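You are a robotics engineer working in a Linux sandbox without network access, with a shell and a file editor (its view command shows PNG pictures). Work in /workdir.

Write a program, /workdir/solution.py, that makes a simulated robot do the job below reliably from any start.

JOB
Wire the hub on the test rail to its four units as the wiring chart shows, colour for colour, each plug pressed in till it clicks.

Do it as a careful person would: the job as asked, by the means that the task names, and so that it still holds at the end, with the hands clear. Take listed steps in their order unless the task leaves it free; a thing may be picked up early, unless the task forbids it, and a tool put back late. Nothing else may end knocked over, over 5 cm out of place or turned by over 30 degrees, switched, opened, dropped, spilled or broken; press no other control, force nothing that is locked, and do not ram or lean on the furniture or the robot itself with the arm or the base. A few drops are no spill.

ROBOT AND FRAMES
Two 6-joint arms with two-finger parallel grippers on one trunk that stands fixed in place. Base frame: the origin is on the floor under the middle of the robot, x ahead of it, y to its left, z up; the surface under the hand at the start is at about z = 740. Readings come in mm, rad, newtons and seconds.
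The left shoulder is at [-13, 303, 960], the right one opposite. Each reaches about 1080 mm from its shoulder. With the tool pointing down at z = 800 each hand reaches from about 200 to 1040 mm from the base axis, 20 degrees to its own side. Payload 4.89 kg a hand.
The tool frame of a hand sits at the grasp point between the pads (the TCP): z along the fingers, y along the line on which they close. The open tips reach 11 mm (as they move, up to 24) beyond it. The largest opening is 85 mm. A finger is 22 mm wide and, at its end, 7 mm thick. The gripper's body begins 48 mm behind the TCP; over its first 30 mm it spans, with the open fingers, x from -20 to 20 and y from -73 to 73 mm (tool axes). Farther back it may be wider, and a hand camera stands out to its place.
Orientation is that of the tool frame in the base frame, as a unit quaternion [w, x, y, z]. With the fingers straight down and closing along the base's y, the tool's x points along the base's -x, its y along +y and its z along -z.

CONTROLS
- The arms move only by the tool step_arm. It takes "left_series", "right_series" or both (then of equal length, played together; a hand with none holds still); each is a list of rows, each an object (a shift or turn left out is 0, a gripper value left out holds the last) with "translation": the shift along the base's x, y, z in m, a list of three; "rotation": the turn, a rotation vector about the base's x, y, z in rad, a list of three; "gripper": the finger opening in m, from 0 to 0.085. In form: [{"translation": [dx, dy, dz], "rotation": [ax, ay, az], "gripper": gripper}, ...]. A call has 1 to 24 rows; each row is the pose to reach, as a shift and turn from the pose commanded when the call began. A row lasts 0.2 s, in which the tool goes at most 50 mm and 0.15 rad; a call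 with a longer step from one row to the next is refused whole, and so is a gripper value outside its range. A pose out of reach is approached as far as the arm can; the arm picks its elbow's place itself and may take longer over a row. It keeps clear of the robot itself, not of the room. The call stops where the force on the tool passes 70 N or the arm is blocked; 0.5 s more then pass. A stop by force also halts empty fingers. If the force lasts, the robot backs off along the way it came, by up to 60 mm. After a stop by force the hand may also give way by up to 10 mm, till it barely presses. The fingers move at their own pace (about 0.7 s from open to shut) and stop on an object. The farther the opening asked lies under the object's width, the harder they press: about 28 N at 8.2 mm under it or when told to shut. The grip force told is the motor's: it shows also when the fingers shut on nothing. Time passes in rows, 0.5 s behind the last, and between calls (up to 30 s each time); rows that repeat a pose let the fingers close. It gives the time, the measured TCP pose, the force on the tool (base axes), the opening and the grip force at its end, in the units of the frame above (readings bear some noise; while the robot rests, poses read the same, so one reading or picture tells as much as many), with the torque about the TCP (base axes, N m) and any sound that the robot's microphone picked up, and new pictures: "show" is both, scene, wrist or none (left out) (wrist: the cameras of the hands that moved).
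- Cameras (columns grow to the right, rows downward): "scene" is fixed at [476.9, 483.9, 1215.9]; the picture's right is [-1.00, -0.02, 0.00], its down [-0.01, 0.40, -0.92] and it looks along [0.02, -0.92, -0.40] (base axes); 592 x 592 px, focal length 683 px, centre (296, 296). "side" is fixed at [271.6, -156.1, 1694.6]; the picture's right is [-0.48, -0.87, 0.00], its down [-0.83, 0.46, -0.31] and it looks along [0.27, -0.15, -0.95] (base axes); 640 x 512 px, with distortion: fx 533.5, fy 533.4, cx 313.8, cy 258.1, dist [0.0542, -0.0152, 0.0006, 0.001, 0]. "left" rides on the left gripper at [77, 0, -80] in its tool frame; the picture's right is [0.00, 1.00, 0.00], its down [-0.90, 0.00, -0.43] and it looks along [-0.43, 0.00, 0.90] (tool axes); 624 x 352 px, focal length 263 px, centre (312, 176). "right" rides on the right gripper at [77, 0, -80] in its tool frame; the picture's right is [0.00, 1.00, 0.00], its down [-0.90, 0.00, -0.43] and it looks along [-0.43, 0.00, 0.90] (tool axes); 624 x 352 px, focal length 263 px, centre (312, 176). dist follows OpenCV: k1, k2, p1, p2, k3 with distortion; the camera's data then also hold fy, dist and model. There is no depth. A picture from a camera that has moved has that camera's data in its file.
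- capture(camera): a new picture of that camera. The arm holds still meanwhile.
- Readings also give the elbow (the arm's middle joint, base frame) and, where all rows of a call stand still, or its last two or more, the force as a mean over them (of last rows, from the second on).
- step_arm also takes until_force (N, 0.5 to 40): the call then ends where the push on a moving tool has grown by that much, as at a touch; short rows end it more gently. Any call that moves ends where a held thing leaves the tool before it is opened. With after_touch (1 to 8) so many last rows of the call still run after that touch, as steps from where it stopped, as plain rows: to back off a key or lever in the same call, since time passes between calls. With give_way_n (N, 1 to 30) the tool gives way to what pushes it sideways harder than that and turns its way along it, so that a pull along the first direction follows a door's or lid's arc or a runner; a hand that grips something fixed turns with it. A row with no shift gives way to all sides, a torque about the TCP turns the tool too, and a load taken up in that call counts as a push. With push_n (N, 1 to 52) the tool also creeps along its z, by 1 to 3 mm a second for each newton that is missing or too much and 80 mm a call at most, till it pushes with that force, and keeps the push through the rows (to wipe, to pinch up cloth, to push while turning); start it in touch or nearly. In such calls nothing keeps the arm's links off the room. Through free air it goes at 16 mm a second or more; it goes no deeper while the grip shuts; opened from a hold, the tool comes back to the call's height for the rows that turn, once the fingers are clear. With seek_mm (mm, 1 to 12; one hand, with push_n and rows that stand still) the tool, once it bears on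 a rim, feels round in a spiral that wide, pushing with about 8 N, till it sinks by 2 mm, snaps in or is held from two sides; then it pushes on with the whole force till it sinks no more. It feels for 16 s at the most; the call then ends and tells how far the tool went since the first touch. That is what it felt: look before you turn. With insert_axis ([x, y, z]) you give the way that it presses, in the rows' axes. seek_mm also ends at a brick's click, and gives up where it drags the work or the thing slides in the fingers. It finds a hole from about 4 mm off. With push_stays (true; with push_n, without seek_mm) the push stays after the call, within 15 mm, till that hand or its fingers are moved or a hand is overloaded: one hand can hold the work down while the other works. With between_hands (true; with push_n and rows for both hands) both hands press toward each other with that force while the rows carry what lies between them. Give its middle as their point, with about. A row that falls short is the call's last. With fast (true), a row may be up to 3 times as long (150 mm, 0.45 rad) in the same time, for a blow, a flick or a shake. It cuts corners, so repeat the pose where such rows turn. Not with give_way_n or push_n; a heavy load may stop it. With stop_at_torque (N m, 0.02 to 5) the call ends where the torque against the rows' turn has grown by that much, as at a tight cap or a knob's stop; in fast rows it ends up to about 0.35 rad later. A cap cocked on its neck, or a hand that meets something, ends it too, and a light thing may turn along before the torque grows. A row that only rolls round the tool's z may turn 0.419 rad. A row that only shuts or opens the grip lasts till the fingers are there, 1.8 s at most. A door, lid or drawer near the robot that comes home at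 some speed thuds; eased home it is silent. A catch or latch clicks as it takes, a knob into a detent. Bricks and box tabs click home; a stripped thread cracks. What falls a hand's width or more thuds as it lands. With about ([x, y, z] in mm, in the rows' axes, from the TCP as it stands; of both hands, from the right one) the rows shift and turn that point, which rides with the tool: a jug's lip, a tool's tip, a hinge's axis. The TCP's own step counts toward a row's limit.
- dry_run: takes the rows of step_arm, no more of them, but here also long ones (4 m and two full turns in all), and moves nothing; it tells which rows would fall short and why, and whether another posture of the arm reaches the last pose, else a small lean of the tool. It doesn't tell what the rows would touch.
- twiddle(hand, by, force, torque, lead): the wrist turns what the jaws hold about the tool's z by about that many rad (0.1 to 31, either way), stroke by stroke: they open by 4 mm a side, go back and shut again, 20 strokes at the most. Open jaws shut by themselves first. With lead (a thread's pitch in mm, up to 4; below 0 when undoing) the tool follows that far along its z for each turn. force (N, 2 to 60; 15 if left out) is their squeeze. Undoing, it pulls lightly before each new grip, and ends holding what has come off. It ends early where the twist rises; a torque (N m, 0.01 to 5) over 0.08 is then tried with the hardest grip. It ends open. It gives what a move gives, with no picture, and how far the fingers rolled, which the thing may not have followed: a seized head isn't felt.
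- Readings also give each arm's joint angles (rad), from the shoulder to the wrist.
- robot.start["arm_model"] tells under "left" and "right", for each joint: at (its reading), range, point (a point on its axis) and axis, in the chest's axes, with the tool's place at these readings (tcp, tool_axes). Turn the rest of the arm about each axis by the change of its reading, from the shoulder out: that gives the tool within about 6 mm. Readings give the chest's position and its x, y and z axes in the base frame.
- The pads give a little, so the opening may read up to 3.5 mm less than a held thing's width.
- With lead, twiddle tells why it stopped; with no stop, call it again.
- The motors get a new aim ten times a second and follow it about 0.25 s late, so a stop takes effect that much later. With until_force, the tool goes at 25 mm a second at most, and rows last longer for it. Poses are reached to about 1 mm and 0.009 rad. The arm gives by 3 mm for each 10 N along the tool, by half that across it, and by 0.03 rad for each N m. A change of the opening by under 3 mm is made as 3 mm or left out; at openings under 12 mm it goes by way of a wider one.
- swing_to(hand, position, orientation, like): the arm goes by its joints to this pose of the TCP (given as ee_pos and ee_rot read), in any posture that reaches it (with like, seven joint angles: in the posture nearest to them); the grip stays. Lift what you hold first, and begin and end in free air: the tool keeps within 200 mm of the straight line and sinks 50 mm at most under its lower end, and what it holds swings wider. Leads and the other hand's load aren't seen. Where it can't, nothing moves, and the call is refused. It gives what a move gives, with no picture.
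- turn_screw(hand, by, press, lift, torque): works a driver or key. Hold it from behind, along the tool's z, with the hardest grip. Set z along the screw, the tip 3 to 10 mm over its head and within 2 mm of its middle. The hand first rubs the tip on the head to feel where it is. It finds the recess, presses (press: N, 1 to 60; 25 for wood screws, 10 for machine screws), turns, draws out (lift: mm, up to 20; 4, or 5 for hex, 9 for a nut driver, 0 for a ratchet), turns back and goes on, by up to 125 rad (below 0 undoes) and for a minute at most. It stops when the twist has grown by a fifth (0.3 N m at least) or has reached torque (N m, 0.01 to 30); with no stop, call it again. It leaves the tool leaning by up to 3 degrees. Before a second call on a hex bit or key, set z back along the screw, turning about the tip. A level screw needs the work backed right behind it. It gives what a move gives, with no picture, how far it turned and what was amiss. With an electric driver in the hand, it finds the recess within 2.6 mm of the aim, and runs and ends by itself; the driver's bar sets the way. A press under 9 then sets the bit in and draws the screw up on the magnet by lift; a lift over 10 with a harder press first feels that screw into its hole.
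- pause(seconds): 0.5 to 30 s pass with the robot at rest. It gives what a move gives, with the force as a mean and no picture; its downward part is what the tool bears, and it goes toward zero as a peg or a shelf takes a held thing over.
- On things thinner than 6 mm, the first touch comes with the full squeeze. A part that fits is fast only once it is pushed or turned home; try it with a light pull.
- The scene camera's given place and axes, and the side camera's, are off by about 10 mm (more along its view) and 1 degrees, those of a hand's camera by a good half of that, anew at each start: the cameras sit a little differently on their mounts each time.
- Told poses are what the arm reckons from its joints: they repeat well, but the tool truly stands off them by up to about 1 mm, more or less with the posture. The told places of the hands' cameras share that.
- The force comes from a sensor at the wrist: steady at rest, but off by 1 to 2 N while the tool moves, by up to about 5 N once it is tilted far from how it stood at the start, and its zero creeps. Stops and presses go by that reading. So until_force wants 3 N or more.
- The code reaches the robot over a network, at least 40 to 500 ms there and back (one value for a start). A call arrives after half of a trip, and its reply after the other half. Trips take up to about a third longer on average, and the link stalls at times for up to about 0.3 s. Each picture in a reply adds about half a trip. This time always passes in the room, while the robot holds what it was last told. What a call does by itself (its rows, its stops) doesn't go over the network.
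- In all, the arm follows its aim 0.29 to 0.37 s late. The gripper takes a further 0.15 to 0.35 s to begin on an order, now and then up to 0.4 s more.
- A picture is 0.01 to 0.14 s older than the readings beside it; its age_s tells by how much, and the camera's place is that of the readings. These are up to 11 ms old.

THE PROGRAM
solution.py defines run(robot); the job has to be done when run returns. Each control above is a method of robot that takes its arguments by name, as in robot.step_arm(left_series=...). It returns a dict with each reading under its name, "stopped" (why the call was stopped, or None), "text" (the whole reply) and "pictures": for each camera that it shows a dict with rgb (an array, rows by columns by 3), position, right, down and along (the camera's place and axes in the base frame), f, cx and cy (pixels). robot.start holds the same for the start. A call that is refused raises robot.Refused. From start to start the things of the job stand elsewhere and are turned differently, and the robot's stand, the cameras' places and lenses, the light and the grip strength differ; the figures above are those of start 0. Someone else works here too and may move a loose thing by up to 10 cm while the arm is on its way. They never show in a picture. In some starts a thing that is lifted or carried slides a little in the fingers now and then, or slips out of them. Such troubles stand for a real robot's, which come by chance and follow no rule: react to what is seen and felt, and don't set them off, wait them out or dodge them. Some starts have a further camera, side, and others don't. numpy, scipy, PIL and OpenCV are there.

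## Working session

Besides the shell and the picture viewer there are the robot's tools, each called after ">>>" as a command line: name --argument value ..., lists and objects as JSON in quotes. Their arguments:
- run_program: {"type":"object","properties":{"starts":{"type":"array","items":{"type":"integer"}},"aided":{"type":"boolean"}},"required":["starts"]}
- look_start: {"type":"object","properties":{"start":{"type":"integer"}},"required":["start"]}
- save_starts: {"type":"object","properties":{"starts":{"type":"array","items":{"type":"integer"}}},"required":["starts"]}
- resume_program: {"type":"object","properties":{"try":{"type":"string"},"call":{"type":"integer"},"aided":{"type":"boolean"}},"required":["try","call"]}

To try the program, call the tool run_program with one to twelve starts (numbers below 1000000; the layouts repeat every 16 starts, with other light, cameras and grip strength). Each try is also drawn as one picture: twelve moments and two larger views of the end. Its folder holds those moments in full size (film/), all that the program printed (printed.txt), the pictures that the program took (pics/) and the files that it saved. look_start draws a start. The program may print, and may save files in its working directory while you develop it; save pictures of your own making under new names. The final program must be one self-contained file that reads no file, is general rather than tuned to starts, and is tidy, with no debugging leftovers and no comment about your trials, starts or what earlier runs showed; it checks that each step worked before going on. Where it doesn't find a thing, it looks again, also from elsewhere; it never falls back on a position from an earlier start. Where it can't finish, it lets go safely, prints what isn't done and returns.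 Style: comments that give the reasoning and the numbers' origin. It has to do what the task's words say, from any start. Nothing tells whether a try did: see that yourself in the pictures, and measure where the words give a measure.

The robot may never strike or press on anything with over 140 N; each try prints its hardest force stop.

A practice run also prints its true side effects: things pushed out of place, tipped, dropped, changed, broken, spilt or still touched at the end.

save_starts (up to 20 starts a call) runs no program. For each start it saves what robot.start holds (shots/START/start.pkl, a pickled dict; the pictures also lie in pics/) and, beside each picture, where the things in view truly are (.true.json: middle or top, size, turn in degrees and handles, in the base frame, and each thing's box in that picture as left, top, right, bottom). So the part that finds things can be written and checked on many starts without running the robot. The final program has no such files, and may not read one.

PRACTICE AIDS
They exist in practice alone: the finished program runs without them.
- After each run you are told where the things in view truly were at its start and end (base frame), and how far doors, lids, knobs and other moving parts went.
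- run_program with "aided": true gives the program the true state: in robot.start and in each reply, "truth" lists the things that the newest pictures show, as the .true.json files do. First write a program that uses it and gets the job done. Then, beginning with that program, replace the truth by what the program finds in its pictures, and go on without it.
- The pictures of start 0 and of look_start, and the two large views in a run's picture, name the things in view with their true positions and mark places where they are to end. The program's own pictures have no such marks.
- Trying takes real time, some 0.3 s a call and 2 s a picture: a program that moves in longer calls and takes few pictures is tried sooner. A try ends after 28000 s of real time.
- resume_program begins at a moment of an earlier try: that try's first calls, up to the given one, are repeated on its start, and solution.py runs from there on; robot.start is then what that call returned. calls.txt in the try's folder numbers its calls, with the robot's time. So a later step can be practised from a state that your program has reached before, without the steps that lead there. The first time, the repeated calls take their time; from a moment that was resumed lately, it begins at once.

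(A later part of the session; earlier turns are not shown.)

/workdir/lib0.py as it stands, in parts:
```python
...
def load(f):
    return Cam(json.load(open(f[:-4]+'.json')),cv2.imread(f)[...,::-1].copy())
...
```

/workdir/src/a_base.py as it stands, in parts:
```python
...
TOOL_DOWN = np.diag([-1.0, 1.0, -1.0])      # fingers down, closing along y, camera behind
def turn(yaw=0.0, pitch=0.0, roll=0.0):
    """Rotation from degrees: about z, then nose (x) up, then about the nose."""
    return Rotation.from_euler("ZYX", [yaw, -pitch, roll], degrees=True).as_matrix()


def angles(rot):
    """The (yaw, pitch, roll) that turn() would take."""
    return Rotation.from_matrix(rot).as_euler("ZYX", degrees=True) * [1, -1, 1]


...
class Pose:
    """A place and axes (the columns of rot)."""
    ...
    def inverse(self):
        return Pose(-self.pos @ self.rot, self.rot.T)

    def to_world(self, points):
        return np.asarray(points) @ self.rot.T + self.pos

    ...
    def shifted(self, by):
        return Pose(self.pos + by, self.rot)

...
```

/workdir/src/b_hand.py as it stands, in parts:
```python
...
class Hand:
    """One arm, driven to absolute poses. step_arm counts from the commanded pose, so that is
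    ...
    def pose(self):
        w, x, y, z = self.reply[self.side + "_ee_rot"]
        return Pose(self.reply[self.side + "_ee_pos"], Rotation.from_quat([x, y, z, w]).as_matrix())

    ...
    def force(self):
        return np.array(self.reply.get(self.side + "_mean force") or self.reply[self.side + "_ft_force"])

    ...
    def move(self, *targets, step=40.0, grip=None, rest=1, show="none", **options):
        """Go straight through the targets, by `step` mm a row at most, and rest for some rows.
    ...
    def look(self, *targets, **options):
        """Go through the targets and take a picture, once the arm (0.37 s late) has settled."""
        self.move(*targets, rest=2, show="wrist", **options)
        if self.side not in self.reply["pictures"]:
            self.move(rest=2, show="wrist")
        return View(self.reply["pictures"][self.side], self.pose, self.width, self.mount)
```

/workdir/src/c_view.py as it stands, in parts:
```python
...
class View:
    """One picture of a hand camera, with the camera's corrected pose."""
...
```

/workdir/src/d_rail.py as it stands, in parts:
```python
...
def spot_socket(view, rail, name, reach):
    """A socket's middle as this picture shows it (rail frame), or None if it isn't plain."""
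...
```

View /workdir/start0/pics/000_side.png

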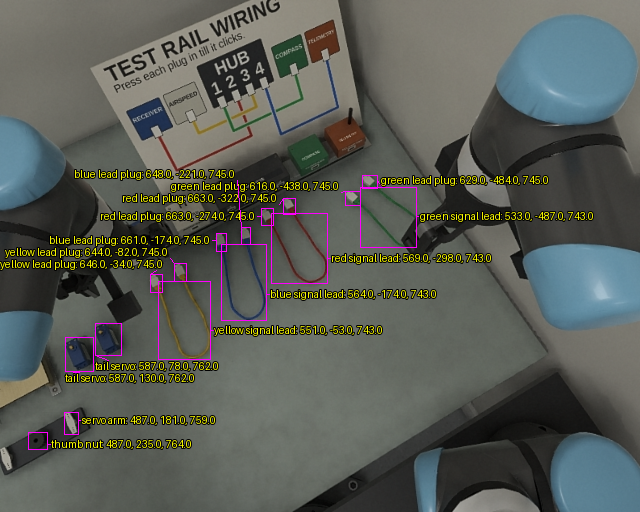

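```bash
cd /workdir && python -c "
import pickle, numpy as np
for s in (11,19,25,28):
    log,p,r,m=pickle.load(open(f'runs/010_start{s}/out2.pkl','rb'))
    print('start',s,p.round())
    for i,l in enumerate(log):
        ks=[k for k in l if 'leant' in k]
        if ks or i in (6,7,8): print(i,l['right_ee_pos'],l['right_elbow'],np.round(l['right_joint angles'],2),[(k,l[k]) for k in ks], l.get('stops so far'))
print(log[8]['text'][:1500])
"; cat runs/010_start11/calls.txt | cut -c1-200 | head -30
```

```text
start 11 [ 688. -269.  741.]
6 [666.0, -273.9, 887.5] [225.0, -410.1, 1351.9] [0.02 0.4  0.   1.83 2.37 1.57 0.02] [] None
7 [633.0, -441.1, 879.0] [238.1, -458.2, 1343.9] [-0.25  0.44  0.    1.69  1.91  1.63 -0.24] [('the right forearm leant on something, up to 43 N', '')] 1
8 [542.0, -390.0, 878.1] [174.9, -436.1, 1369.1] [-0.2   0.28  0.    1.93  1.94  1.62 -0.19] [('the right forearm leant on something, up to 8 N', '')] 1
start 19 [ 786. -269.  739.]
6 [775.1, -272.6, 875.3] [309.8, -407.8, 1304.1] [0.02 0.63 0.   1.48 2.25 1.58 0.02] [] None
7 [734.4, -435.4, 877.3] [313.9, -467.2, 1298.0] [-0.21  0.65  0.    1.35  1.8   1.61 -0.21] [('the right forearm leant on something, up to 51 N', '')] 1
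8 [639.1, -390.0, 876.3] [253.1, -445.0, 1338.1] [-0.16  0.48  0.    1.64  1.86  1.61 -0.16] [('the right forearm leant on something, up to 15 N', '')] 1
start 25 [ 787. -270.  740.]
6 [771.2, -277.1, 884.3] [302.4, -409.9, 1308.9] [0.01 0.61 0.   1.5  2.24 1.57 0.01] [] None
7 [733.9, -436.6, 879.6] [314.0, -467.1, 1298.1] [-0.21  0.65  0.    1.34  1.78  1.62 -0.21] [('the right forearm leant on something, up to 47 N', '')] 1
8 [641.4, -390.4, 877.9] [255.1, -445.0, 1337.1] [-0.16  0.48  0.    1.63  1.85  1.61 -0.16] [('the right forearm leant on something, up to 11 N', '')] 1
start 28 [ 737. -270.  741.]
6 [717.7, -266.5, 875.7] [270.1, -406.0, 1328.9] [0.03 0.52 0.   1.67 2.33 1.58 0.04] [] None
7 [682.8, -425.9, 878.5] [276.9, -459.0, 1323.0] [-0.21  0.55  0.    1.52  1.85  1.61 -0.21] [('the right forearm leant on something, up to 40 N', '')] 1
8 [590.0, -390.2, 878.7] [214.1, -440.1, 1356.1] [-0.18  0.37  0.    1.78  1.9   1.62 -0.18] [] 1
time_s: 33.5
left_ee_pos: [419.9, 329.2, 1120.0]
left_ee_rot: [0.0, 0.0, 1.0, 0.0]
left_ft_force: [-1.6, -0.6, -0.1]
left_mean force: [-1.49, -0.54, -0.25]
left_torque: [0.1, -0.22, 0.02]
left_grip_width: 85.2
left_gripper_force: 0.2
left_joint angles: [-0.122, -0.351, 0.0, 1.913, 1.564, 1.571, -0.122]
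left_elbow: [-84.0, 395.1, 1358.9]
right_ee_pos: [590.0, -390.2, 878.7]
right_ee_rot: [-0.13, -0.002, 0.992, 0.0]
right_ft_force: [0.9, 0.1, -1.1]
right_mean force: [0.18, 0.32, -0.9]
right_torque: [-0.01, 0.19, -0.01]
right_grip_width: 0.0
right_gripper_force: 31.3
right_joint angles: [-0.176, 0.374, 0.0, 1.785, 1.904, 1.618, -0.175]
right_elbow: [214.1, -440.1, 1356.1]
right joints allow a turn about the tool's z of: [3.142, -2.793]
chest position: [-0.1, 0.1, 959.9]
chest axes: [[1.0, 0.0, 0.0], [0.0, 1.0, 0.0], [0.0, 0.0, 1.0]]
stops so far: 1
1 2.8 s step_arm
2 5.6 s step_arm
3 12.7 s step_arm
4 15.8 s step_arm
5 18.5 s step_arm
6 21.2 s step_arm
7 24.3 s step_arm
8 27.2 s step_arm
9 31.2 s step_arm
10 33.1 s step_arm
11 35.2 s step_arm
12 37.3 s step_arm
13 39.4 s step_arm
14 41.3 s step_arm
15 43.8 s step_arm
16 45.7 s step_arm
17 48.0 s step_arm
18 49.9 s step_arm
19 52.4 s step_arm
20 54.2 s step_arm
```

```bash
cd /workdir && python -c "
import pickle, numpy as np
s=pickle.load(open('shots/0/start.pkl','rb'))
import json
print(json.dumps(s['arm_model']['right'],indent=0)[:2500])
print([k for k in s])
"
```

```text
{
"at": [
-0.39078,
-0.47962,
0.0,
1.9799,
1.50029,
1.56957,
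-0.39148
],
"range": [
[
-2.96706,
2.96706
],
[
-1.65806,
1.95477
],
[
0.0,
0.0
],
[
0.03491,
2.86234
],
[
-1.15192,
4.76475
],
[
-2.96706,
2.96706
],
[
-3.05433,
3.05433
]
],
"point": [
[
60.0,
-420.0,
0.0
],
[
112.6,
-292.4,
0.0
],
[
112.6,
-292.4,
0.0
],
[
-118.7,
-338.8,
377.0
],
[
242.9,
-487.8,
404.6
],
[
291.3,
-370.4,
404.6
],
[
383.8,
-408.4,
304.7
]
],
"axis": [
[
0.0,
0.0,
1.0
],
[
0.381,
0.9246,
0.0
],
[
0.0,
0.0,
0.0
],
[
0.381,
0.9246,
0.0
],
[
-0.381,
-0.9246,
0.0
],
[
-0.9246,
0.381,
0.0
],
[
0.0005,
0.0011,
-1.0
]
],
"slides": [
false,
false,
false,
false,
false,
false,
false
],
"tcp": [
383.8,
-408.2,
162.6
],
"tool_axes": [
[
-1.0,
-0.0006,
-0.0005
],
[
-0.0006,
1.0,
0.0011
],
[
0.0005,
0.0011,
-1.0
]
]
}
['stopped', 'text', 'time_s', 'left_ee_pos', 'left_ee_rot', 'left_ft_force', 'left_torque', 'left_grip_width', 'left_gripper_force', 'left_joint angles', 'left_elbow', 'right_ee_pos', 'right_ee_rot', 'right_ft_force', 'right_torque', 'right_grip_width', 'right_gripper_force', 'right_joint angles', 'right_elbow', 'chest position', 'chest axes', 'pictures', 'arm_model']
```

```bash
cd /workdir && ls runs/010_start11/film; python -c "
import pickle, numpy as np
log,p,r,m=pickle.load(open('runs/010_start11/out2.pkl','rb'))
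print(log[7]['text'][:300]); print(log[7]['stopped'])
from scipy.spatial.transform import Rotation as R
s=pickle.load(open('shots/11/start.pkl','rb'))
M=s['arm_model']['right']
def fk(q):
    pts=[np.array(p) for p in M['point']]+[np.array(M['tcp'])]; ax=[np.array(a) for a in M['axis']]
    for i in range(7):
        if np.linalg.norm(ax[i])<.5: continue
        r=R.from_rotvec(ax[i]*(q[i]-M['at'][i]))
        for j in range(i+1,8):
            pts[j]=r.apply(pts[j]-pts[i])+pts[i]
            if j<7: ax[j]=r.apply(ax[j])
    return np.array(pts)+[0,0,960]
for i in (6,7,8): print(i, fk(log[i]['right_joint angles']).round().tolist())
"
```

```text
00_0s.png
01_6s.png
02_13s.png
03_13s.png
04_19s.png
05_24s.png
06_31s.png
07_37s.png
08_44s.png
09_44s.png
10_50s.png
11_54s.png
time_s: 31.2
left_ee_pos: [420.2, 329.6, 1120.3]
left_ee_rot: [0.0, 0.0, 1.0, 0.0]
left_ft_force: [-0.3, 0.2, 0.2]
left_mean force: [0.27, -0.53, 0.27]
left_torque: [-0.04, -0.05, 0.0]
left_grip_width: 85.2
left_gripper_force: 0.0
left_joint angles: [-0.122, -0.349, 0.0, 1.913, 1.562, 1.571, -0.122]
stopped in row 7 (right hand): the arm was blocked (forearm on something outside); the commanded pose is now the measured one
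6 [[60.0, -420.0, 960.0], [57.0, -282.0, 960.0], [57.0, -282.0, 960.0], [225.0, -410.0, 1352.0], [536.0, -403.0, 1113.0], [533.0, -276.0, 1113.0], [646.0, -274.0, 1029.0], [666.0, -274.0, 888.0]]
7 [[60.0, -420.0, 960.0], [94.0, -286.0, 960.0], [94.0, -286.0, 960.0], [238.0, -458.0, 1344.0], [561.0, -540.0, 1136.0], [592.0, -416.0, 1136.0], [664.0, -441.0, 1017.0], [633.0, -441.0, 879.0]]
8 [[60.0, -420.0, 960.0], [87.0, -285.0, 960.0], [87.0, -285.0, 960.0], [175.0, -436.0, 1369.0], [485.0, -497.0, 1137.0], [510.0, -372.0, 1137.0], [579.0, -391.0, 1015.0], [542.0, -390.0, 878.0]]
```

View /workdir/runs/010_start11/film.png

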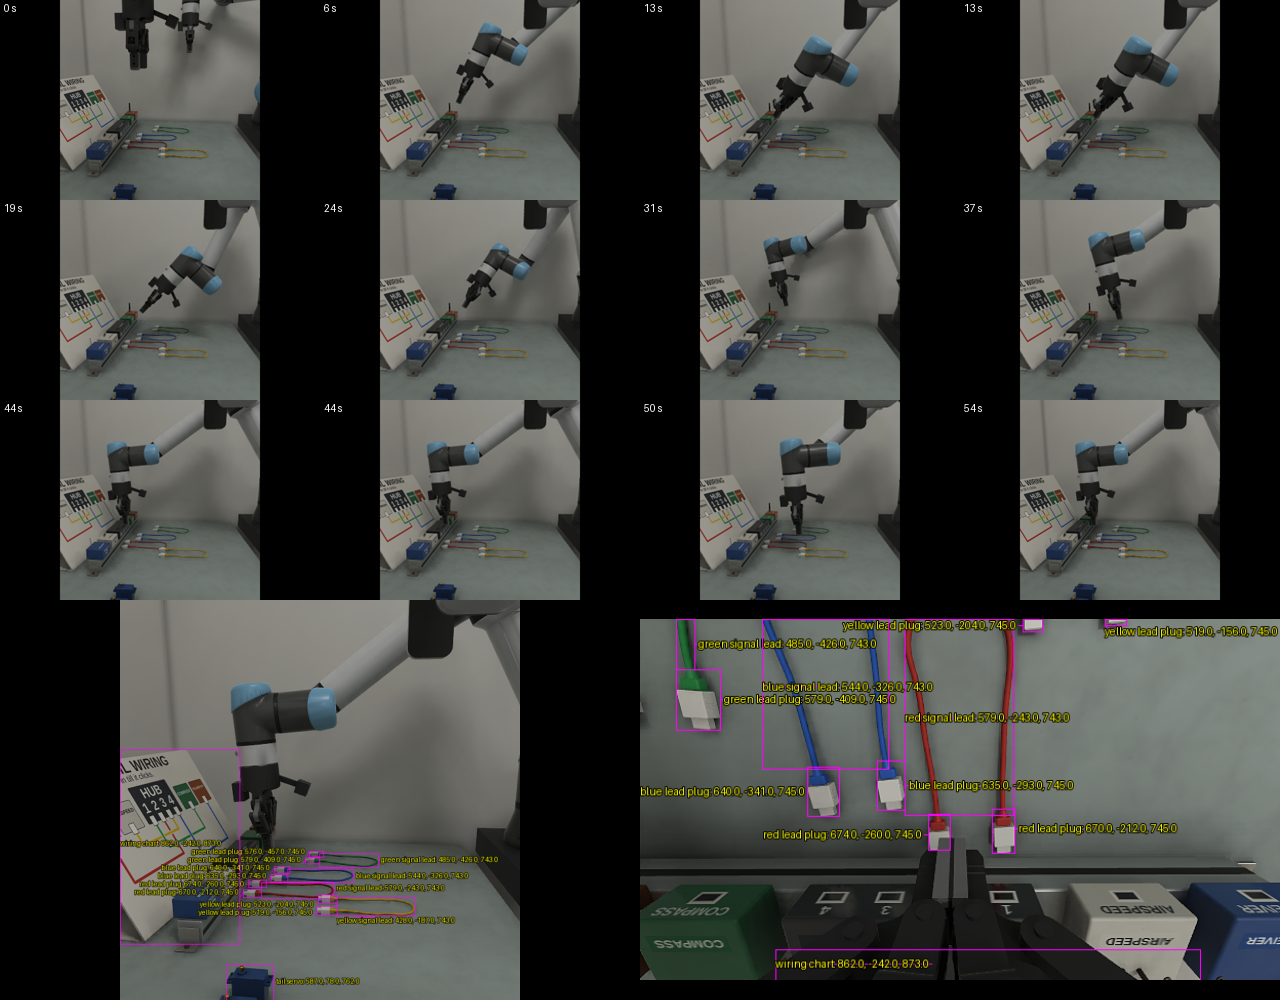

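```bash
cd /workdir
python -c "
import pickle, numpy as np
from scipy.spatial.transform import Rotation as R
for st in (11,19,25,28):
  log,p,r,m=pickle.load(open(f'runs/010_start{st}/out2.pkl','rb'))
  s=pickle.load(open(f'shots/{st}/start.pkl','rb'))
  M=s['arm_model']['right']
  def fk(q):
    pts=[np.array(p) for p in M['point']]+[np.array(M['tcp'])]; ax=[np.array(a) for a in M['axis']]
    for i in range(7):
        if np.linalg.norm(ax[i])<.5: continue
        r=R.from_rotvec(ax[i]*(q[i]-M['at'][i]))
        for j in range(i+1,8):
            pts[j]=r.apply(pts[j]-pts[i])+pts[i]
            if j<7: ax[j]=r.apply(ax[j])
    return np.array(pts)+[0,0,960]
  print(st, fk(log[7]['right_joint angles'])[4:].round().tolist(), log[7]['right_joint angles'][0], s['chest position'], s['chest axes'][0])
  print([ (i,[k for k in l if 'leant' in k]) for i,l in enumerate(log) if any('leant' in k for k in l)])
"
python - <<'E'
import json,glob
for s in range(16):
    T={}
    for f in glob.glob(f'/workdir/shots/{s}/**/*.true.json',recursive=True):
        d=json.load(open(f))
        d=d if isinstance(d,list) else d.get('things',d)
        for t in d:
            if 'plug' in t['name']: T[(t['name'][0],tuple(t['centre']))]=t
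            if 'chart' in t['name']: ch=t['centre']
    print(s,'chart',ch[0],' '.join(f"{k[0]}({k[1][0]:.0f},{k[1][1]:.0f},{t['yaw']+90:.0f})" for k,t in sorted(T.items())))
E
```

```text
11 [[561.0, -540.0, 1136.0], [592.0, -416.0, 1136.0], [664.0, -441.0, 1017.0], [633.0, -441.0, 879.0]] -0.248 [-0.1, -0.0, 960.1] [1.0, 0.0004, 0.0]
[(7, ['the right forearm leant on something, up to 43 N']), (8, ['the right forearm leant on something, up to 8 N'])]
19 [[662.0, -541.0, 1134.0], [689.0, -416.0, 1134.0], [764.0, -436.0, 1016.0], [734.0, -436.0, 877.0]] -0.209 [0.0, -0.3, 960.1] [1.0, 0.0004, 0.0]
[(7, ['the right forearm leant on something, up to 51 N']), (8, ['the right forearm leant on something, up to 15 N'])]
25 [[664.0, -541.0, 1137.0], [690.0, -417.0, 1137.0], [764.0, -437.0, 1018.0], [734.0, -437.0, 880.0]] -0.209 [0.1, 0.2, 960.0] [1.0, 0.0004, 0.0]
[(7, ['the right forearm leant on something, up to 47 N']), (8, ['the right forearm leant on something, up to 11 N'])]
28 [[614.0, -530.0, 1136.0], [641.0, -406.0, 1136.0], [714.0, -426.0, 1017.0], [683.0, -426.0, 878.0]] -0.209 [-0.1, 0.1, 959.9] [1.0, 0.0004, 0.0]
[(7, ['the right forearm leant on something, up to 40 N'])]Traceback (most recent call last):
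  File "<stdin>", line 10, in <module>
NameError: name 'ch' is not defined. Did you mean: 'chr'?
```

```bash
cd /workdir && ls shots/0 shots/0/* | head -20; cat common.py | head -60
```

```text
shots/0/start.pkl

shots/0:
pics
start.pkl

shots/0/pics:
000_left.json
000_left.png
000_left.true.json
000_right.json
000_right.png
000_right.true.json
000_scene.json
000_scene.png
000_scene.true.json
000_side.json
000_side.png
000_side.true.json
import numpy as np, pickle, cv2
from scipy.spatial.transform import Rotation as Rot
def qR(q): return Rot.from_quat([q[1],q[2],q[3],q[0]]).as_matrix()
DOWN=np.diag([-1.,1,-1])
def pose(yaw=0,pitch=0):
    return Rot.from_euler('z',yaw,degrees=True).as_matrix()@Rot.from_euler('y',-pitch,degrees=True).as_matrix()@DOWN
class Arm:
    def __init__(s,robot,h):
        s.robot=robot;s.h=h;s.p=np.array(robot.start[h+'_ee_pos']);s.R=qR(robot.start[h+'_ee_rot']);s.log=[]
    def go(s,p=None,R=None,grip=None,hold=2,step=40,**kw):
        p=s.p if p is None else np.array(p,float);R=s.R if R is None else R
        d=p-s.p;w=Rot.from_matrix(R@s.R.T).as_rotvec()
        n=int(max(1,np.ceil(np.linalg.norm(d)/step),np.ceil(np.linalg.norm(w)/.12)))
        rows=[{'translation':list(d*min(i+1,n)/n/1000),'rotation':list(w*min(i+1,n)/n)} for i in range(n+hold)]
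        if grip is not None:
            for r in rows:r['gripper']=grip/1000
        r=s.robot.step_arm(**{s.h+'_series':rows},**kw)
        s.p=p;s.R=R
        if r['stopped']: s.p=np.array(r[s.h+'_ee_pos']);s.R=qR(r[s.h+'_ee_rot'])
        h=s.h
        print(len(s.log),r['time_s'],r[h+'_ee_pos'],r[h+'_ee_rot'],'F',r[h+'_ft_force'],'T',r[h+'_torque'],'w',r[h+'_grip_width'],r[h+'_gripper_force'],r['stopped'],{k:v for k,v in r.items() if not k.startswith(('left','right','chest','time','text','pic','truth','stopped'))})
        s.log.append(r)
        return r
```

```bash
cd /workdir && python - <<'E'
import json,glob
for s in range(16):
    T={}
    ch=[0]
    for s2 in (s,s+16):
      if T and len(T)==8: break
      T={}
      for f in glob.glob(f'/workdir/shots/{s2}/pics/*.true.json'):
        d=json.load(open(f))
        if isinstance(d,dict): d=[v for v in d.values() if isinstance(v,list) and v and isinstance(v[0],dict)][0] if any(isinstance(v,list) and v and isinstance(v[0],dict) for v in d.values()) else []
        for t in d:
            c=t.get('centre') or t.get('middle')
            if 'plug' in t['name']: T[(t['name'][0],tuple(c))]=t
            if 'chart' in t['name']: ch=c
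    print(s,'chart',ch[0],' '.join(f"{k[0]}({k[1][0]:.0f},{k[1][1]:.0f},{t['yaw']+90:.0f})" for k,t in sorted(T.items())))
E
```

```text
0 chart 0 b(648,-221,-15) b(661,-174,-15) g(616,-438,17) g(629,-484,17) r(663,-322,0) r(663,-274,0) y(644,-82,-3) y(646,-34,-3)
1 chart 0 b(612,-190,-6) b(620,-142,-7) g(641,-448,-35) g(668,-409,-35) r(621,-360,-9) r(628,-312,-9) y(535,-106,11) y(540,-151,11)
2 chart 0 b(664,-240,-4) b(667,-193,-4) g(641,-476,-23) g(660,-432,-23) r(617,-380,-17) r(631,-334,-17) y(551,-76,17) y(565,-121,17)
3 chart 0 b(752,-117,16) b(765,-163,16) g(711,-465,-6) g(716,-417,-6) r(734,-333,-24) r(753,-289,-24) y(619,-153,-18) y(633,-108,-18)
4 chart 0 b(668,-179,7) b(674,-227,7) g(539,-437,-36) g(567,-396,-34) r(607,-273,33) r(633,-314,33) y(617,-147,-4) y(620,-99,-4)
5 chart 0 b(586,-189,13) b(593,-237,13) g(575,-456,-6) g(580,-408,-6) r(645,-320,-7) r(649,-272,-9) y(540,-142,-21) y(557,-97,-21)
6 chart 0 b(595,-187,262) b(623,-235,-3) g(535,-387,19) g(551,-432,19) r(636,-357,-21) r(640,-308,-20) y(585,-108,-10) y(594,-61,-10)
7 chart 0 b(655,-238,-4) b(659,-190,-4) g(556,-428,-6) g(561,-380,-6) r(689,-355,-12) r(699,-308,-12) y(697,-59,21) y(714,-104,21)
8 chart 0 b(573,-194,16) b(587,-240,16) g(517,-452,-27) g(535,-407,-27) r(569,-295,25) r(590,-338,26) y(608,-91,-17) y(622,-45,-17)
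9 chart 0 b(743,-188,37) b(771,-227,38) g(724,-479,31) g(749,-520,31) r(723,-356,-25) r(749,-315,-27) y(616,-109,16) y(629,-155,16)
10 chart 0 b(577,-226,14) b(588,-273,14) g(644,-289,11) g(653,-336,11) r(666,-384,3) r(669,-432,3) y(626,-91,18) y(640,-137,18)
11 chart 0 b(635,-293,5) b(640,-341,5) g(576,-457,-4) g(579,-409,-4) r(670,-212,4) r(674,-260,4) y(519,-156,5) y(523,-204,5)
12 chart 0 b(623,-203,0) b(630,-249,0) g(704,-355,-13) g(715,-308,-13) r(643,-343,-10) r(652,-296,-10) y(572,-81,24) y(574,-114,30)
13 chart 0 b(567,-262,-11) b(568,-222,-10) g(663,-478,-11) g(672,-431,-11) r(652,-354,-9) r(659,-306,-9) y(528,-194,-19) y(547,-94,11)
14 chart 0 b(600,-197,22) b(614,-243,23) g(509,-433,-17) g(511,-413,-27) r(599,-381,-17) r(604,-338,-20) y(540,-106,-32) y(566,-65,-32)
15 chart 0 b(661,-252,-17) b(675,-206,-17) g(623,-353,-30) g(647,-312,-30) r(548,-275,26) r(569,-318,26) y(640,-91,5) y(644,-139,5)
```

```bash
cd /workdir && cat > src/x1.py <<'E'

import pickle
def plugs(reply, colour):
    return sorted([t for t in reply['truth'] if t['name'] == colour + ' lead plug'], key=lambda t: t['centre'][1])
def say(H, tag, colour=None):
    t = min(plugs(H.reply, colour), key=lambda t: np.linalg.norm(t['centre'] - H.pose.pos)) if colour and plugs(H.reply, colour) else None
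    print(tag, H.reply['time_s'], H.pose.pos.round(1), 'w', H.width, H.reply['right_gripper_force'], 'F', H.force.round(1), H.reply['stopped'], H.reply.get('heard'), [k for k in H.reply if 'leant' in k],
          t and (t['centre'], t['yaw'], t['tilt'], t['foot_top_z']))
def run(robot):
    L, H = Hand(robot, "left"), Hand(robot, "right")
    L.move(Pose([420, 330, 1120], TOOL_DOWN))
    log = []
    for colour, c, head, roll in (('blue', (648, -221, 745), -15, -15), ('red', (663, -274, 745), 0, -19), ('yellow', (644, -82, 745), -3, -12)):
        rot = turn(head, 0, roll) @ TOOL_DOWN
        P = Pose(c, turn(head))
        z = rot[:, 2]
        w = 23
        # lowest tip corner 0.3 above the table
        drop = (w / 2 + 6.5) * abs(np.sin(np.radians(roll)))
        mid = P.to_world([-5.3, 0, 0])
        depth = (5 - 0.3 - drop) / abs(z[2])     # tips beyond the centre
        tcp = mid + z * (depth - 23.8)
        H.move(Pose(tcp - z * 40 + [0, 0, 60], rot), grip=w)
        H.move(Pose(tcp - z * 20, rot), Pose(tcp - z * 2, rot), step=10)
        H.move(Pose(tcp + z * 3, rot), step=1, until_force=4); say(H, 'touch'); print(tcp.round(1))
        H.move(H.aim.shifted([0, 0, 0.8]), rest=2); say(H, 'up')
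        H.look(grip=0); H.move(rest=4, show='wrist'); say(H, 'shut', colour); log.append(H.reply)
        H.look(H.aim.shifted([-10, 0, 49]), step=15); say(H, 'lift', colour); log.append(H.reply)
        for k in range(3):
            H.reply = robot.pause(seconds=10); say(H, 'wait')
        H.look(H.aim.shifted([-20, -60, 0]), step=15); say(H, 'carry', colour); log.append(H.reply)
        H.move(H.aim.shifted([20, 60, 0]), H.aim.shifted([30, 60, -48]), step=15)
        H.move(grip=26, rest=4)
        H.move(H.aim.shifted([0, 0, 100]))
    pickle.dump(log, open('out.pkl', 'wb'))
E
cat src/a_base.py src/b_hand.py src/c_view.py src/d_rail.py src/x1.py > solution.py
```

```text
(no output)
```

>>> run_program --starts '[0]' --aided true

```text
start 0: the program ran to its end; ended at 166 s after 43 calls; force stops 0; side effects: none; picture: runs/011_start0/film.png
truly, at the start (base frame, mm): red signal lead middle [569.0, -298.0, 743.0]; red lead plug middle [663.0, -274.0, 745.0], turned -90.0 degrees; red lead plug middle [663.0, -322.0, 745.0], turned -90.0 degrees; yellow signal lead middle [551.0, -53.0, 743.0]; yellow lead plug middle [646.0, -34.0, 745.0], turned -93.0 degrees; yellow lead plug middle [644.0, -82.0, 745.0], turned -93.0 degrees; green signal lead middle [533.0, -487.0, 743.0]; green lead plug middle [616.0, -438.0, 745.0], turned -73.0 degrees; green lead plug middle [629.0, -484.0, 745.0], turned -73.0 degrees; blue signal lead middle [564.0, -174.0, 743.0]; blue lead plug middle [661.0, -174.0, 745.0], turned -105.0 degrees; blue lead plug middle [648.0, -221.0, 745.0], turned -105.0 degrees; tail servo middle [587.0, 78.0, 762.0], turned 0.0 degrees; tail servo middle [587.0, 130.0, 762.0], turned 0.0 degrees; servo arm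 middle [487.0, 181.0, 759.0], turned -90.0 degrees; thumb nut middle [487.0, 235.0, 764.0], turned -90.0 degrees
truly, at the end (base frame, mm): red signal lead middle [569.0, -299.0, 743.0]; red lead plug middle [663.0, -281.0, 745.0], turned -92.0 degrees; red lead plug middle [663.0, -322.0, 745.0], turned -90.0 degrees; yellow signal lead middle [550.0, -59.0, 743.0]; yellow lead plug middle [644.0, -36.0, 745.0], turned -88.0 degrees; yellow lead plug middle [644.0, -82.0, 745.0], turned -91.0 degrees; green signal lead middle [533.0, -487.0, 743.0]; green lead plug middle [616.0, -438.0, 745.0], turned -73.0 degrees; green lead plug middle [629.0, -484.0, 745.0], turned -73.0 degrees; blue signal lead middle [562.0, -181.0, 743.0]; blue lead plug middle [659.0, -176.0, 745.0], turned -98.0 degrees; blue lead plug middle [649.0, -221.0, 745.0], turned -102.0 degrees; tail servo middle [587.0, 78.0, 762.0], turned 0.0 degrees; tail servo middle [587.0, 130.0, 762.0], turned 0.0 degrees; servo arm middle [487.0, 181.0, 759.0], turned -90.0 degrees; wiring chart middle [845.0, -331.0, 873.0], turned -91.0 degrees
 15.9 27.9 F [-0.6  0.1 -0.8] None None [] ([639.0, -221.0, 794.0], -105.0, 90, [789.0, 799.0])
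wait 29.1 [ 634.3 -214.1  817.2] w 15.9 27.5 F [-0.4  0.2 -0.8] None None [] None
wait 39.7 [ 634.3 -214.1  817.1] w 15.9 28.0 F [-0.3  0.2 -0.8] None None [] None
wait 50.3 [ 634.3 -214.1  817.2] w 15.6 27.8 F [-0.3  0.2 -0.8] None None [] None
carry 52.5 [ 614.6 -274.1  817. ] w 15.6 27.6 F [-0.5  0.4 -0.5] None None [] ([619.0, -281.0, 794.0], -105.0, 90, [789.0, 799.0])
touch 65.3 [ 657.7 -266.3  767.9] w 22.4 0.0 F [-0.7  0.7  0.2] stopped in row 6 (right hand): the force on the tool changed by as much as was asked; the commanded pose now lies on the row's line, as far along as the tool got None [] None
[ 657.7 -265.9  768.7]
up 66.7 [ 658.1 -266.4  768.4] w 22.4 0.0 F [-0.8  0.5 -0.4] None None [] None
shut 69.9 [ 658.5 -265.6  771.7] w 0.0 17.6 F [-1.2  1.3  7.3] None None [] ([663.0, -280.0, 745.0], -92.0, 90, [740.0, 750.0])
lift 71.1 [ 651.7 -266.5  798.9] w 0.0 22.4 F [-0.7  0.3 -0.4] stopped in row 3 (right hand): the held thing left the tool; the commanded pose is now the measured one None [] ([663.0, -281.0, 745.0], -92.0, 90, [740.0, 750.0])
wait 81.8 [ 651.7 -266.6  798.9] w 0.0 22.7 F [-0.5  0.1 -0.6] None None [] None
wait 92.4 [ 651.7 -266.6  798.9] w 0.0 22.7 F [-0.5  0.2 -0.6] None None [] None
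wait 103.0 [ 651.7 -266.6  798.9] w 0.0 22.3 F [-0.4  0.2 -0.6] None None [] None
carry 105.1 [ 631.5 -326.4  799. ] w 0.0 22.6 F [-0.5  0.2 -0.4] None None [] ([663.0, -322.0, 745.0], -90.0, 90, [740.0, 750.0])
touch 119.2 [638.8 -77.  767. ] w 22.8 0.1 F [-0.1 -0.2  0.6] stopped in row 6 (right hand): the force on the tool changed by as much as was asked; the commanded pose now lies on the row's line, as far along as the tool got None [] None
[639.  -77.  767.3]
up 120.6 [638.8 -77.  767.5] w 22.8 0.1 F [-0.1 -0.  -0.1] None None [] None
shut 123.8 [638.9 -77.  767.4] w 15.9 27.7 F [-0.3  0.1  0.1] None None [] ([644.0, -82.0, 745.0], -93.0, 90, [740.0, 750.0])
lift 125.8 [628.7 -77.1 816. ] w 15.6 27.8 F [-0.5 -0.2 -0.7] None None [] ([633.0, -82.0, 794.0], -93.0, 90, [789.0, 799.0])
wait 136.5 [628.7 -77.2 815.9] w 15.6 27.7 F [-0.2 -0.1 -0.9] None None [] None
wait 147.1 [628.7 -77.2 815.9] w 15.6 27.8 F [-0.2 -0.1 -0.9] None None [] None
wait 157.7 [628.7 -77.2 815.9] w 15.6 27.8 F [-0.2 -0.1 -0.9] None None [] None
carry 159.9 [ 609.  -137.   816.3] w 15.6 27.3 F [-0.3  0.1 -0.6] None None [] ([614.0, -142.0, 794.0], -93.0, 90, [789.0, 799.0])
```

```bash
cd /workdir && python - <<'E'
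import pickle, numpy as np, cv2
log=pickle.load(open('runs/011_start0/out.pkl','rb'))
ims=[]
for i in (0,1,2,6,7,8):
    im=np.array(log[i]['pictures']['right']['rgb'])[120:260,242:382]
    im=(255*(im/255.)**0.6).astype(np.uint8)
    ims.append(cv2.resize(im,None,fx=3,fy=3,interpolation=cv2.INTER_CUBIC))
cv2.imwrite('v/a.png',np.vstack([np.hstack(ims[:3]),np.hstack(ims[3:])])[...,::-1])
E
```

```text
(no output)
```

View /workdir/v/a.png

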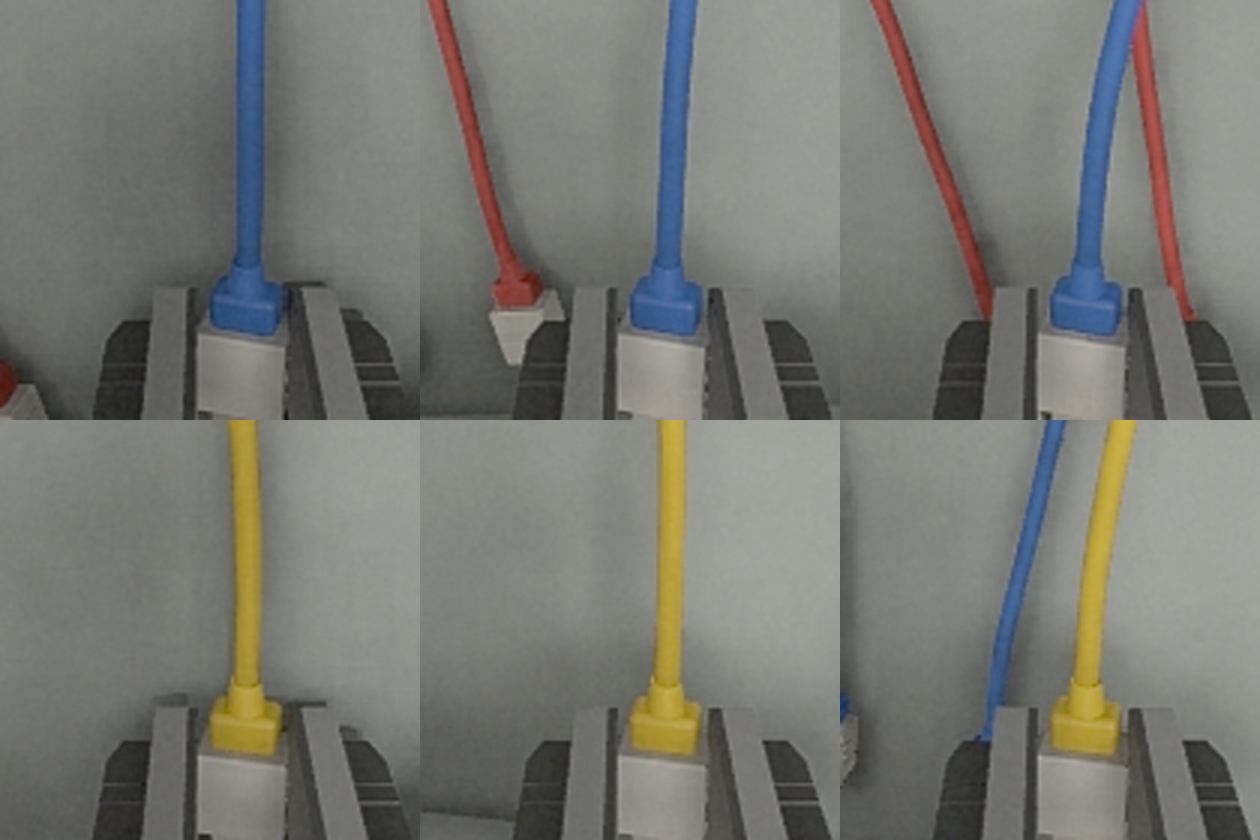

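```bash
cd /workdir && python - <<'E'
s=open('src/x1.py').read()
head=s[:s.index('def run')]
open('src/x0.py','w').write(head)
open('src/x2.py','w').write('''
def run(robot):
    L, H = Hand(robot, "left"), Hand(robot, "right")
    L.move(Pose([420, 330, 1120], TOOL_DOWN))
    log = []
    for colour, c, head, roll, sy, off in (('blue', (648, -221, 745), -15, -14, -474.7, (0, 0)), ('red', (663, -322, 745), 0, -14, -394.7, (2.5, -2))):
        rot = turn(head, 0, roll) @ TOOL_DOWN
        P = Pose(c, turn(head))
        z = rot[:, 2]
        w = 23
        drop = (w / 2 + 6.5) * abs(np.sin(np.radians(roll)))
        mid = P.to_world([-5.3, 0, 0])
        depth = (5 - 0.3 - drop) / abs(z[2])     # tips beyond the centre
        tcp = mid + z * (depth - 23.8)
        H.move(Pose(tcp - z * 40 + [0, 0, 60], rot), grip=w)
        H.move(Pose(tcp - z * 20, rot), Pose(tcp - z * 2, rot), step=10)
        H.move(Pose(tcp + z * 3, rot), step=1, until_force=4)
        H.move(H.aim.shifted([0, 0, 0.3]), rest=2)
        H.look(grip=0); H.move(rest=4, show='wrist'); say(H, 'shut', colour); log.append(H.reply)
        held = H.pose.inverse() @ P
        print(held.pos.round(1))
        H.look(H.aim.shifted([-15, 0, 70]), step=15); log.append(H.reply)
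        def at(x, z=0): return Pose([686.6 - 15 + x, sy + off[0], 794.3 + off[1] + z], np.eye(3)) @ held.inverse()
        H.look(at(-35, 20), at(-10), step=20); say(H, 'front', colour); log.append(H.reply)
        H.move(at(-2), step=4)
        H.move(at(10), step=1.5, until_force=4); say(H, 'touch')
        nose = H.pose.rot @ held.to_world([15, 0, 0])
        H.move(rest=3, push_n=24, seek_mm=5, insert_axis=[1, 0, 0], about=nose.tolist(), show='wrist'); say(H, 'seek', colour); log.append(H.reply)
        print([(k, v) for k, v in H.reply.items() if 'went' in k], angles(H.pose.rot @ TOOL_DOWN).round(1), H.reply['right_joint angles'])
        H.aim = H.pose
        H.move(grip=24, rest=4)
        H.look(H.aim.shifted(-H.aim.rot[:, 2] * 50), step=15); say(H, 'out', colour); log.append(H.reply)
        H.move(H.aim.shifted([-30, 50, 60]))
    pickle.dump(log, open('out.pkl', 'wb'))
''')
E
cat src/a_base.py src/b_hand.py src/c_view.py src/d_rail.py src/x0.py src/x2.py > solution.py
```

```text
(no output)
```

>>> run_program --starts '[0]' --aided true

```text
start 0: the program ran to its end; ended at 88 s after 29 calls; force stops 0; side effects: none; picture: runs/012_start0/film.png
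truly, at the start (base frame, mm): red signal lead middle [569.0, -298.0, 743.0]; red lead plug middle [663.0, -274.0, 745.0], turned -90.0 degrees; red lead plug middle [663.0, -322.0, 745.0], turned -90.0 degrees; yellow signal lead middle [551.0, -53.0, 743.0]; yellow lead plug middle [646.0, -34.0, 745.0], turned -93.0 degrees; yellow lead plug middle [644.0, -82.0, 745.0], turned -93.0 degrees; green signal lead middle [533.0, -487.0, 743.0]; green lead plug middle [616.0, -438.0, 745.0], turned -73.0 degrees; green lead plug middle [629.0, -484.0, 745.0], turned -73.0 degrees; blue signal lead middle [564.0, -174.0, 743.0]; blue lead plug middle [661.0, -174.0, 745.0], turned -105.0 degrees; blue lead plug middle [648.0, -221.0, 745.0], turned -105.0 degrees; tail servo middle [587.0, 78.0, 762.0], turned 0.0 degrees; tail servo middle [587.0, 130.0, 762.0], turned 0.0 degrees; servo arm middle [487.0, 181.0, 759.0], turned -90.0 degrees; thumb nut middle [487.0, 235.0, 764.0], turned -90.0 degrees
truly, at the end (base frame, mm): red signal lead middle [580.0, -347.0, 743.0]; red lead plug middle [663.0, -273.0, 745.0], turned -65.0 degrees; red lead plug middle [677.0, -394.0, 745.0], turned -97.0 degrees; yellow signal lead middle [551.0, -53.0, 743.0]; yellow lead plug middle [646.0, -34.0, 745.0], turned -93.0 degrees; yellow lead plug middle [644.0, -82.0, 745.0], turned -93.0 degrees; green signal lead middle [533.0, -487.0, 743.0]; green lead plug middle [616.0, -438.0, 745.0], turned -73.0 degrees; green lead plug middle [629.0, -484.0, 745.0], turned -73.0 degrees; blue signal lead middle [565.0, -397.0, 749.0]; blue lead plug middle [612.0, -285.0, 747.0], turned -39.0 degrees; blue lead plug middle [674.0, -457.0, 746.0], turned -106.0 degrees; wiring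 chart middle [845.0, -331.0, 873.0], turned -91.0 degrees; servo arm middle [487.0, 289.0, 759.0], turned -90.0 degrees; thumb nut middle [487.0, 235.0, 764.0], turned -90.0 degrees; clamp bar middle [487.0, 385.0, 746.0], turned -90.0 degrees
shut 16.2 [ 644.5 -214.5  767.2] w 15.9 27.6 F [-0.4  0.3  0.4] None None [] ([648.0, -221.0, 745.0], -105.0, 90, [740.0, 750.0])
[-5.1  0.2 22.8]
front 22.9 [ 656.4 -469.4  816.5] w 15.9 27.5 F [-0.2  0.2 -0.4] None None [] ([662.0, -474.0, 794.0], -90.0, 90, [789.0, 799.0])
touch 25.9 [ 667.7 -469.1  816.4] w 15.9 27.8 F [-2.3 -0.5 -0.4] stopped in row 5 (right hand): the force on the tool changed by as much as was asked; the commanded pose now lies on the row's line, as far along as the tool got None [] None
seek 43.3 [ 672.9 -470.3  826.4] w 15.2 27.2 F [-8.3  0.3  0.1] None None [] ([675.0, -474.0, 801.0], -91.0, 63, [789.0, 812.0])
[('the right tool went since the first touch', [5.0, -1.3, 10.0])] [-0.  -0.6 -9.6] [-0.236, 0.525, 0.0, 1.791, 2.346, 1.737, -0.239]
out 47.5 [ 675.6 -464.3  876.3] w 24.0 0.0 F [-0.6  0.  -0.5] None None [] ([674.0, -469.0, 746.0], -112.0, 81, [739.0, 753.0])
shut 60.8 [ 660.6 -318.5  767.3] w 15.9 27.9 F [-0.6  0.5  0. ] None None [] ([663.0, -324.0, 745.0], -90.0, 90, [740.0, 750.0])
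[-2.1  2.1 22.5]
front 65.5 [ 659.1 -388.9  814.5] w 15.9 28.2 F [-0.3  0.3 -0.4] None None [] ([661.0, -394.0, 792.0], -90.0, 90, [787.0, 797.0])
touch 68.6 [ 670.  -388.8  814.6] w 15.9 28.2 F [-1.2 -0.1 -0.2] stopped in row 5 (right hand): the force on the tool changed by as much as was asked; the commanded pose now lies on the row's line, as far along as the tool got None [] None
seek 82.3 [ 672.5 -389.6  819.5] w 15.2 28.0 F [-9.7  0.  -0.7] stopped in row 3 (right hand): it sank and bears again, or is held from two sides; the commanded pose is now the measured one None [] ([673.0, -395.0, 796.0], -91.0, 84, [788.0, 803.0])
[('the right tool went since the first touch', [2.2, -0.6, 4.6])] [ -0.5  -0.6 -14.1] [-0.073, 0.55, 0.0, 1.777, 2.332, 1.817, -0.066]
out 86.2 [ 673.4 -377.7  867.6] w 24.0 0.0 F [-0.8  0.  -0.4] None None [] ([677.0, -394.0, 745.0], -97.0, 90, [740.0, 750.0])
```

```bash
cd /workdir && python - <<'E'
import pickle, numpy as np, cv2
exec(open('src/a_base.py').read()+open('src/b_hand.py').read()+open('src/c_view.py').read()+open('src/d_rail.py').read())
log=pickle.load(open('runs/012_start0/out.pkl','rb'))
e0=np.load('e0.npy'); print(e0)
ims=[]
for i in (2,3,4,7,8,9):
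    im=np.array(log[i]['pictures']['right']['rgb'])[170:310,242:382]
    im=(255*(im/255.)**0.6).astype(np.uint8)
    ims.append(cv2.resize(im,None,fx=3,fy=3,interpolation=cv2.INTER_CUBIC))
cv2.imwrite('v/a.png',np.vstack([np.hstack(ims[:3]),np.hstack(ims[3:])])[...,::-1])
rail=Pose([686.6,-269.7,740.1],np.eye(3))
for i in (2,4,7,9):
    v=View(log[i]['pictures']['right'],None,0,e0)
    print(i,{n:spot_socket(v,rail,n,4) for n in ('TELEMETRY','COMPASS','HUB 4')})
E
```

```text
[-6.09798475e+00 -2.03822947e+00 -4.04801956e+00  5.62769265e-03
  5.34245234e-03  4.22152457e-04]
2 {'TELEMETRY': array([   0.        , -205.18578681,   53.99248607]), 'COMPASS': array([   0.        , -125.13718934,   54.1784066 ]), 'HUB 4': None}
4 {'TELEMETRY': array([   0.        , -205.3404697 ,   53.54494272]), 'COMPASS': array([   0.        , -125.08957455,   53.63379177]), 'HUB 4': array([  0.        , -50.83347146,  53.74715766])}
7 {'TELEMETRY': array([   0.        , -205.591202  ,   53.95563108]), 'COMPASS': array([   0.        , -125.35395933,   54.00005424]), 'HUB 4': None}
9 {'TELEMETRY': array([   0.        , -205.58787817,   53.53376139]), 'COMPASS': array([   0.        , -125.36676756,   53.58691046]), 'HUB 4': array([  0.        , -51.23789789,  53.67407615])}
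```

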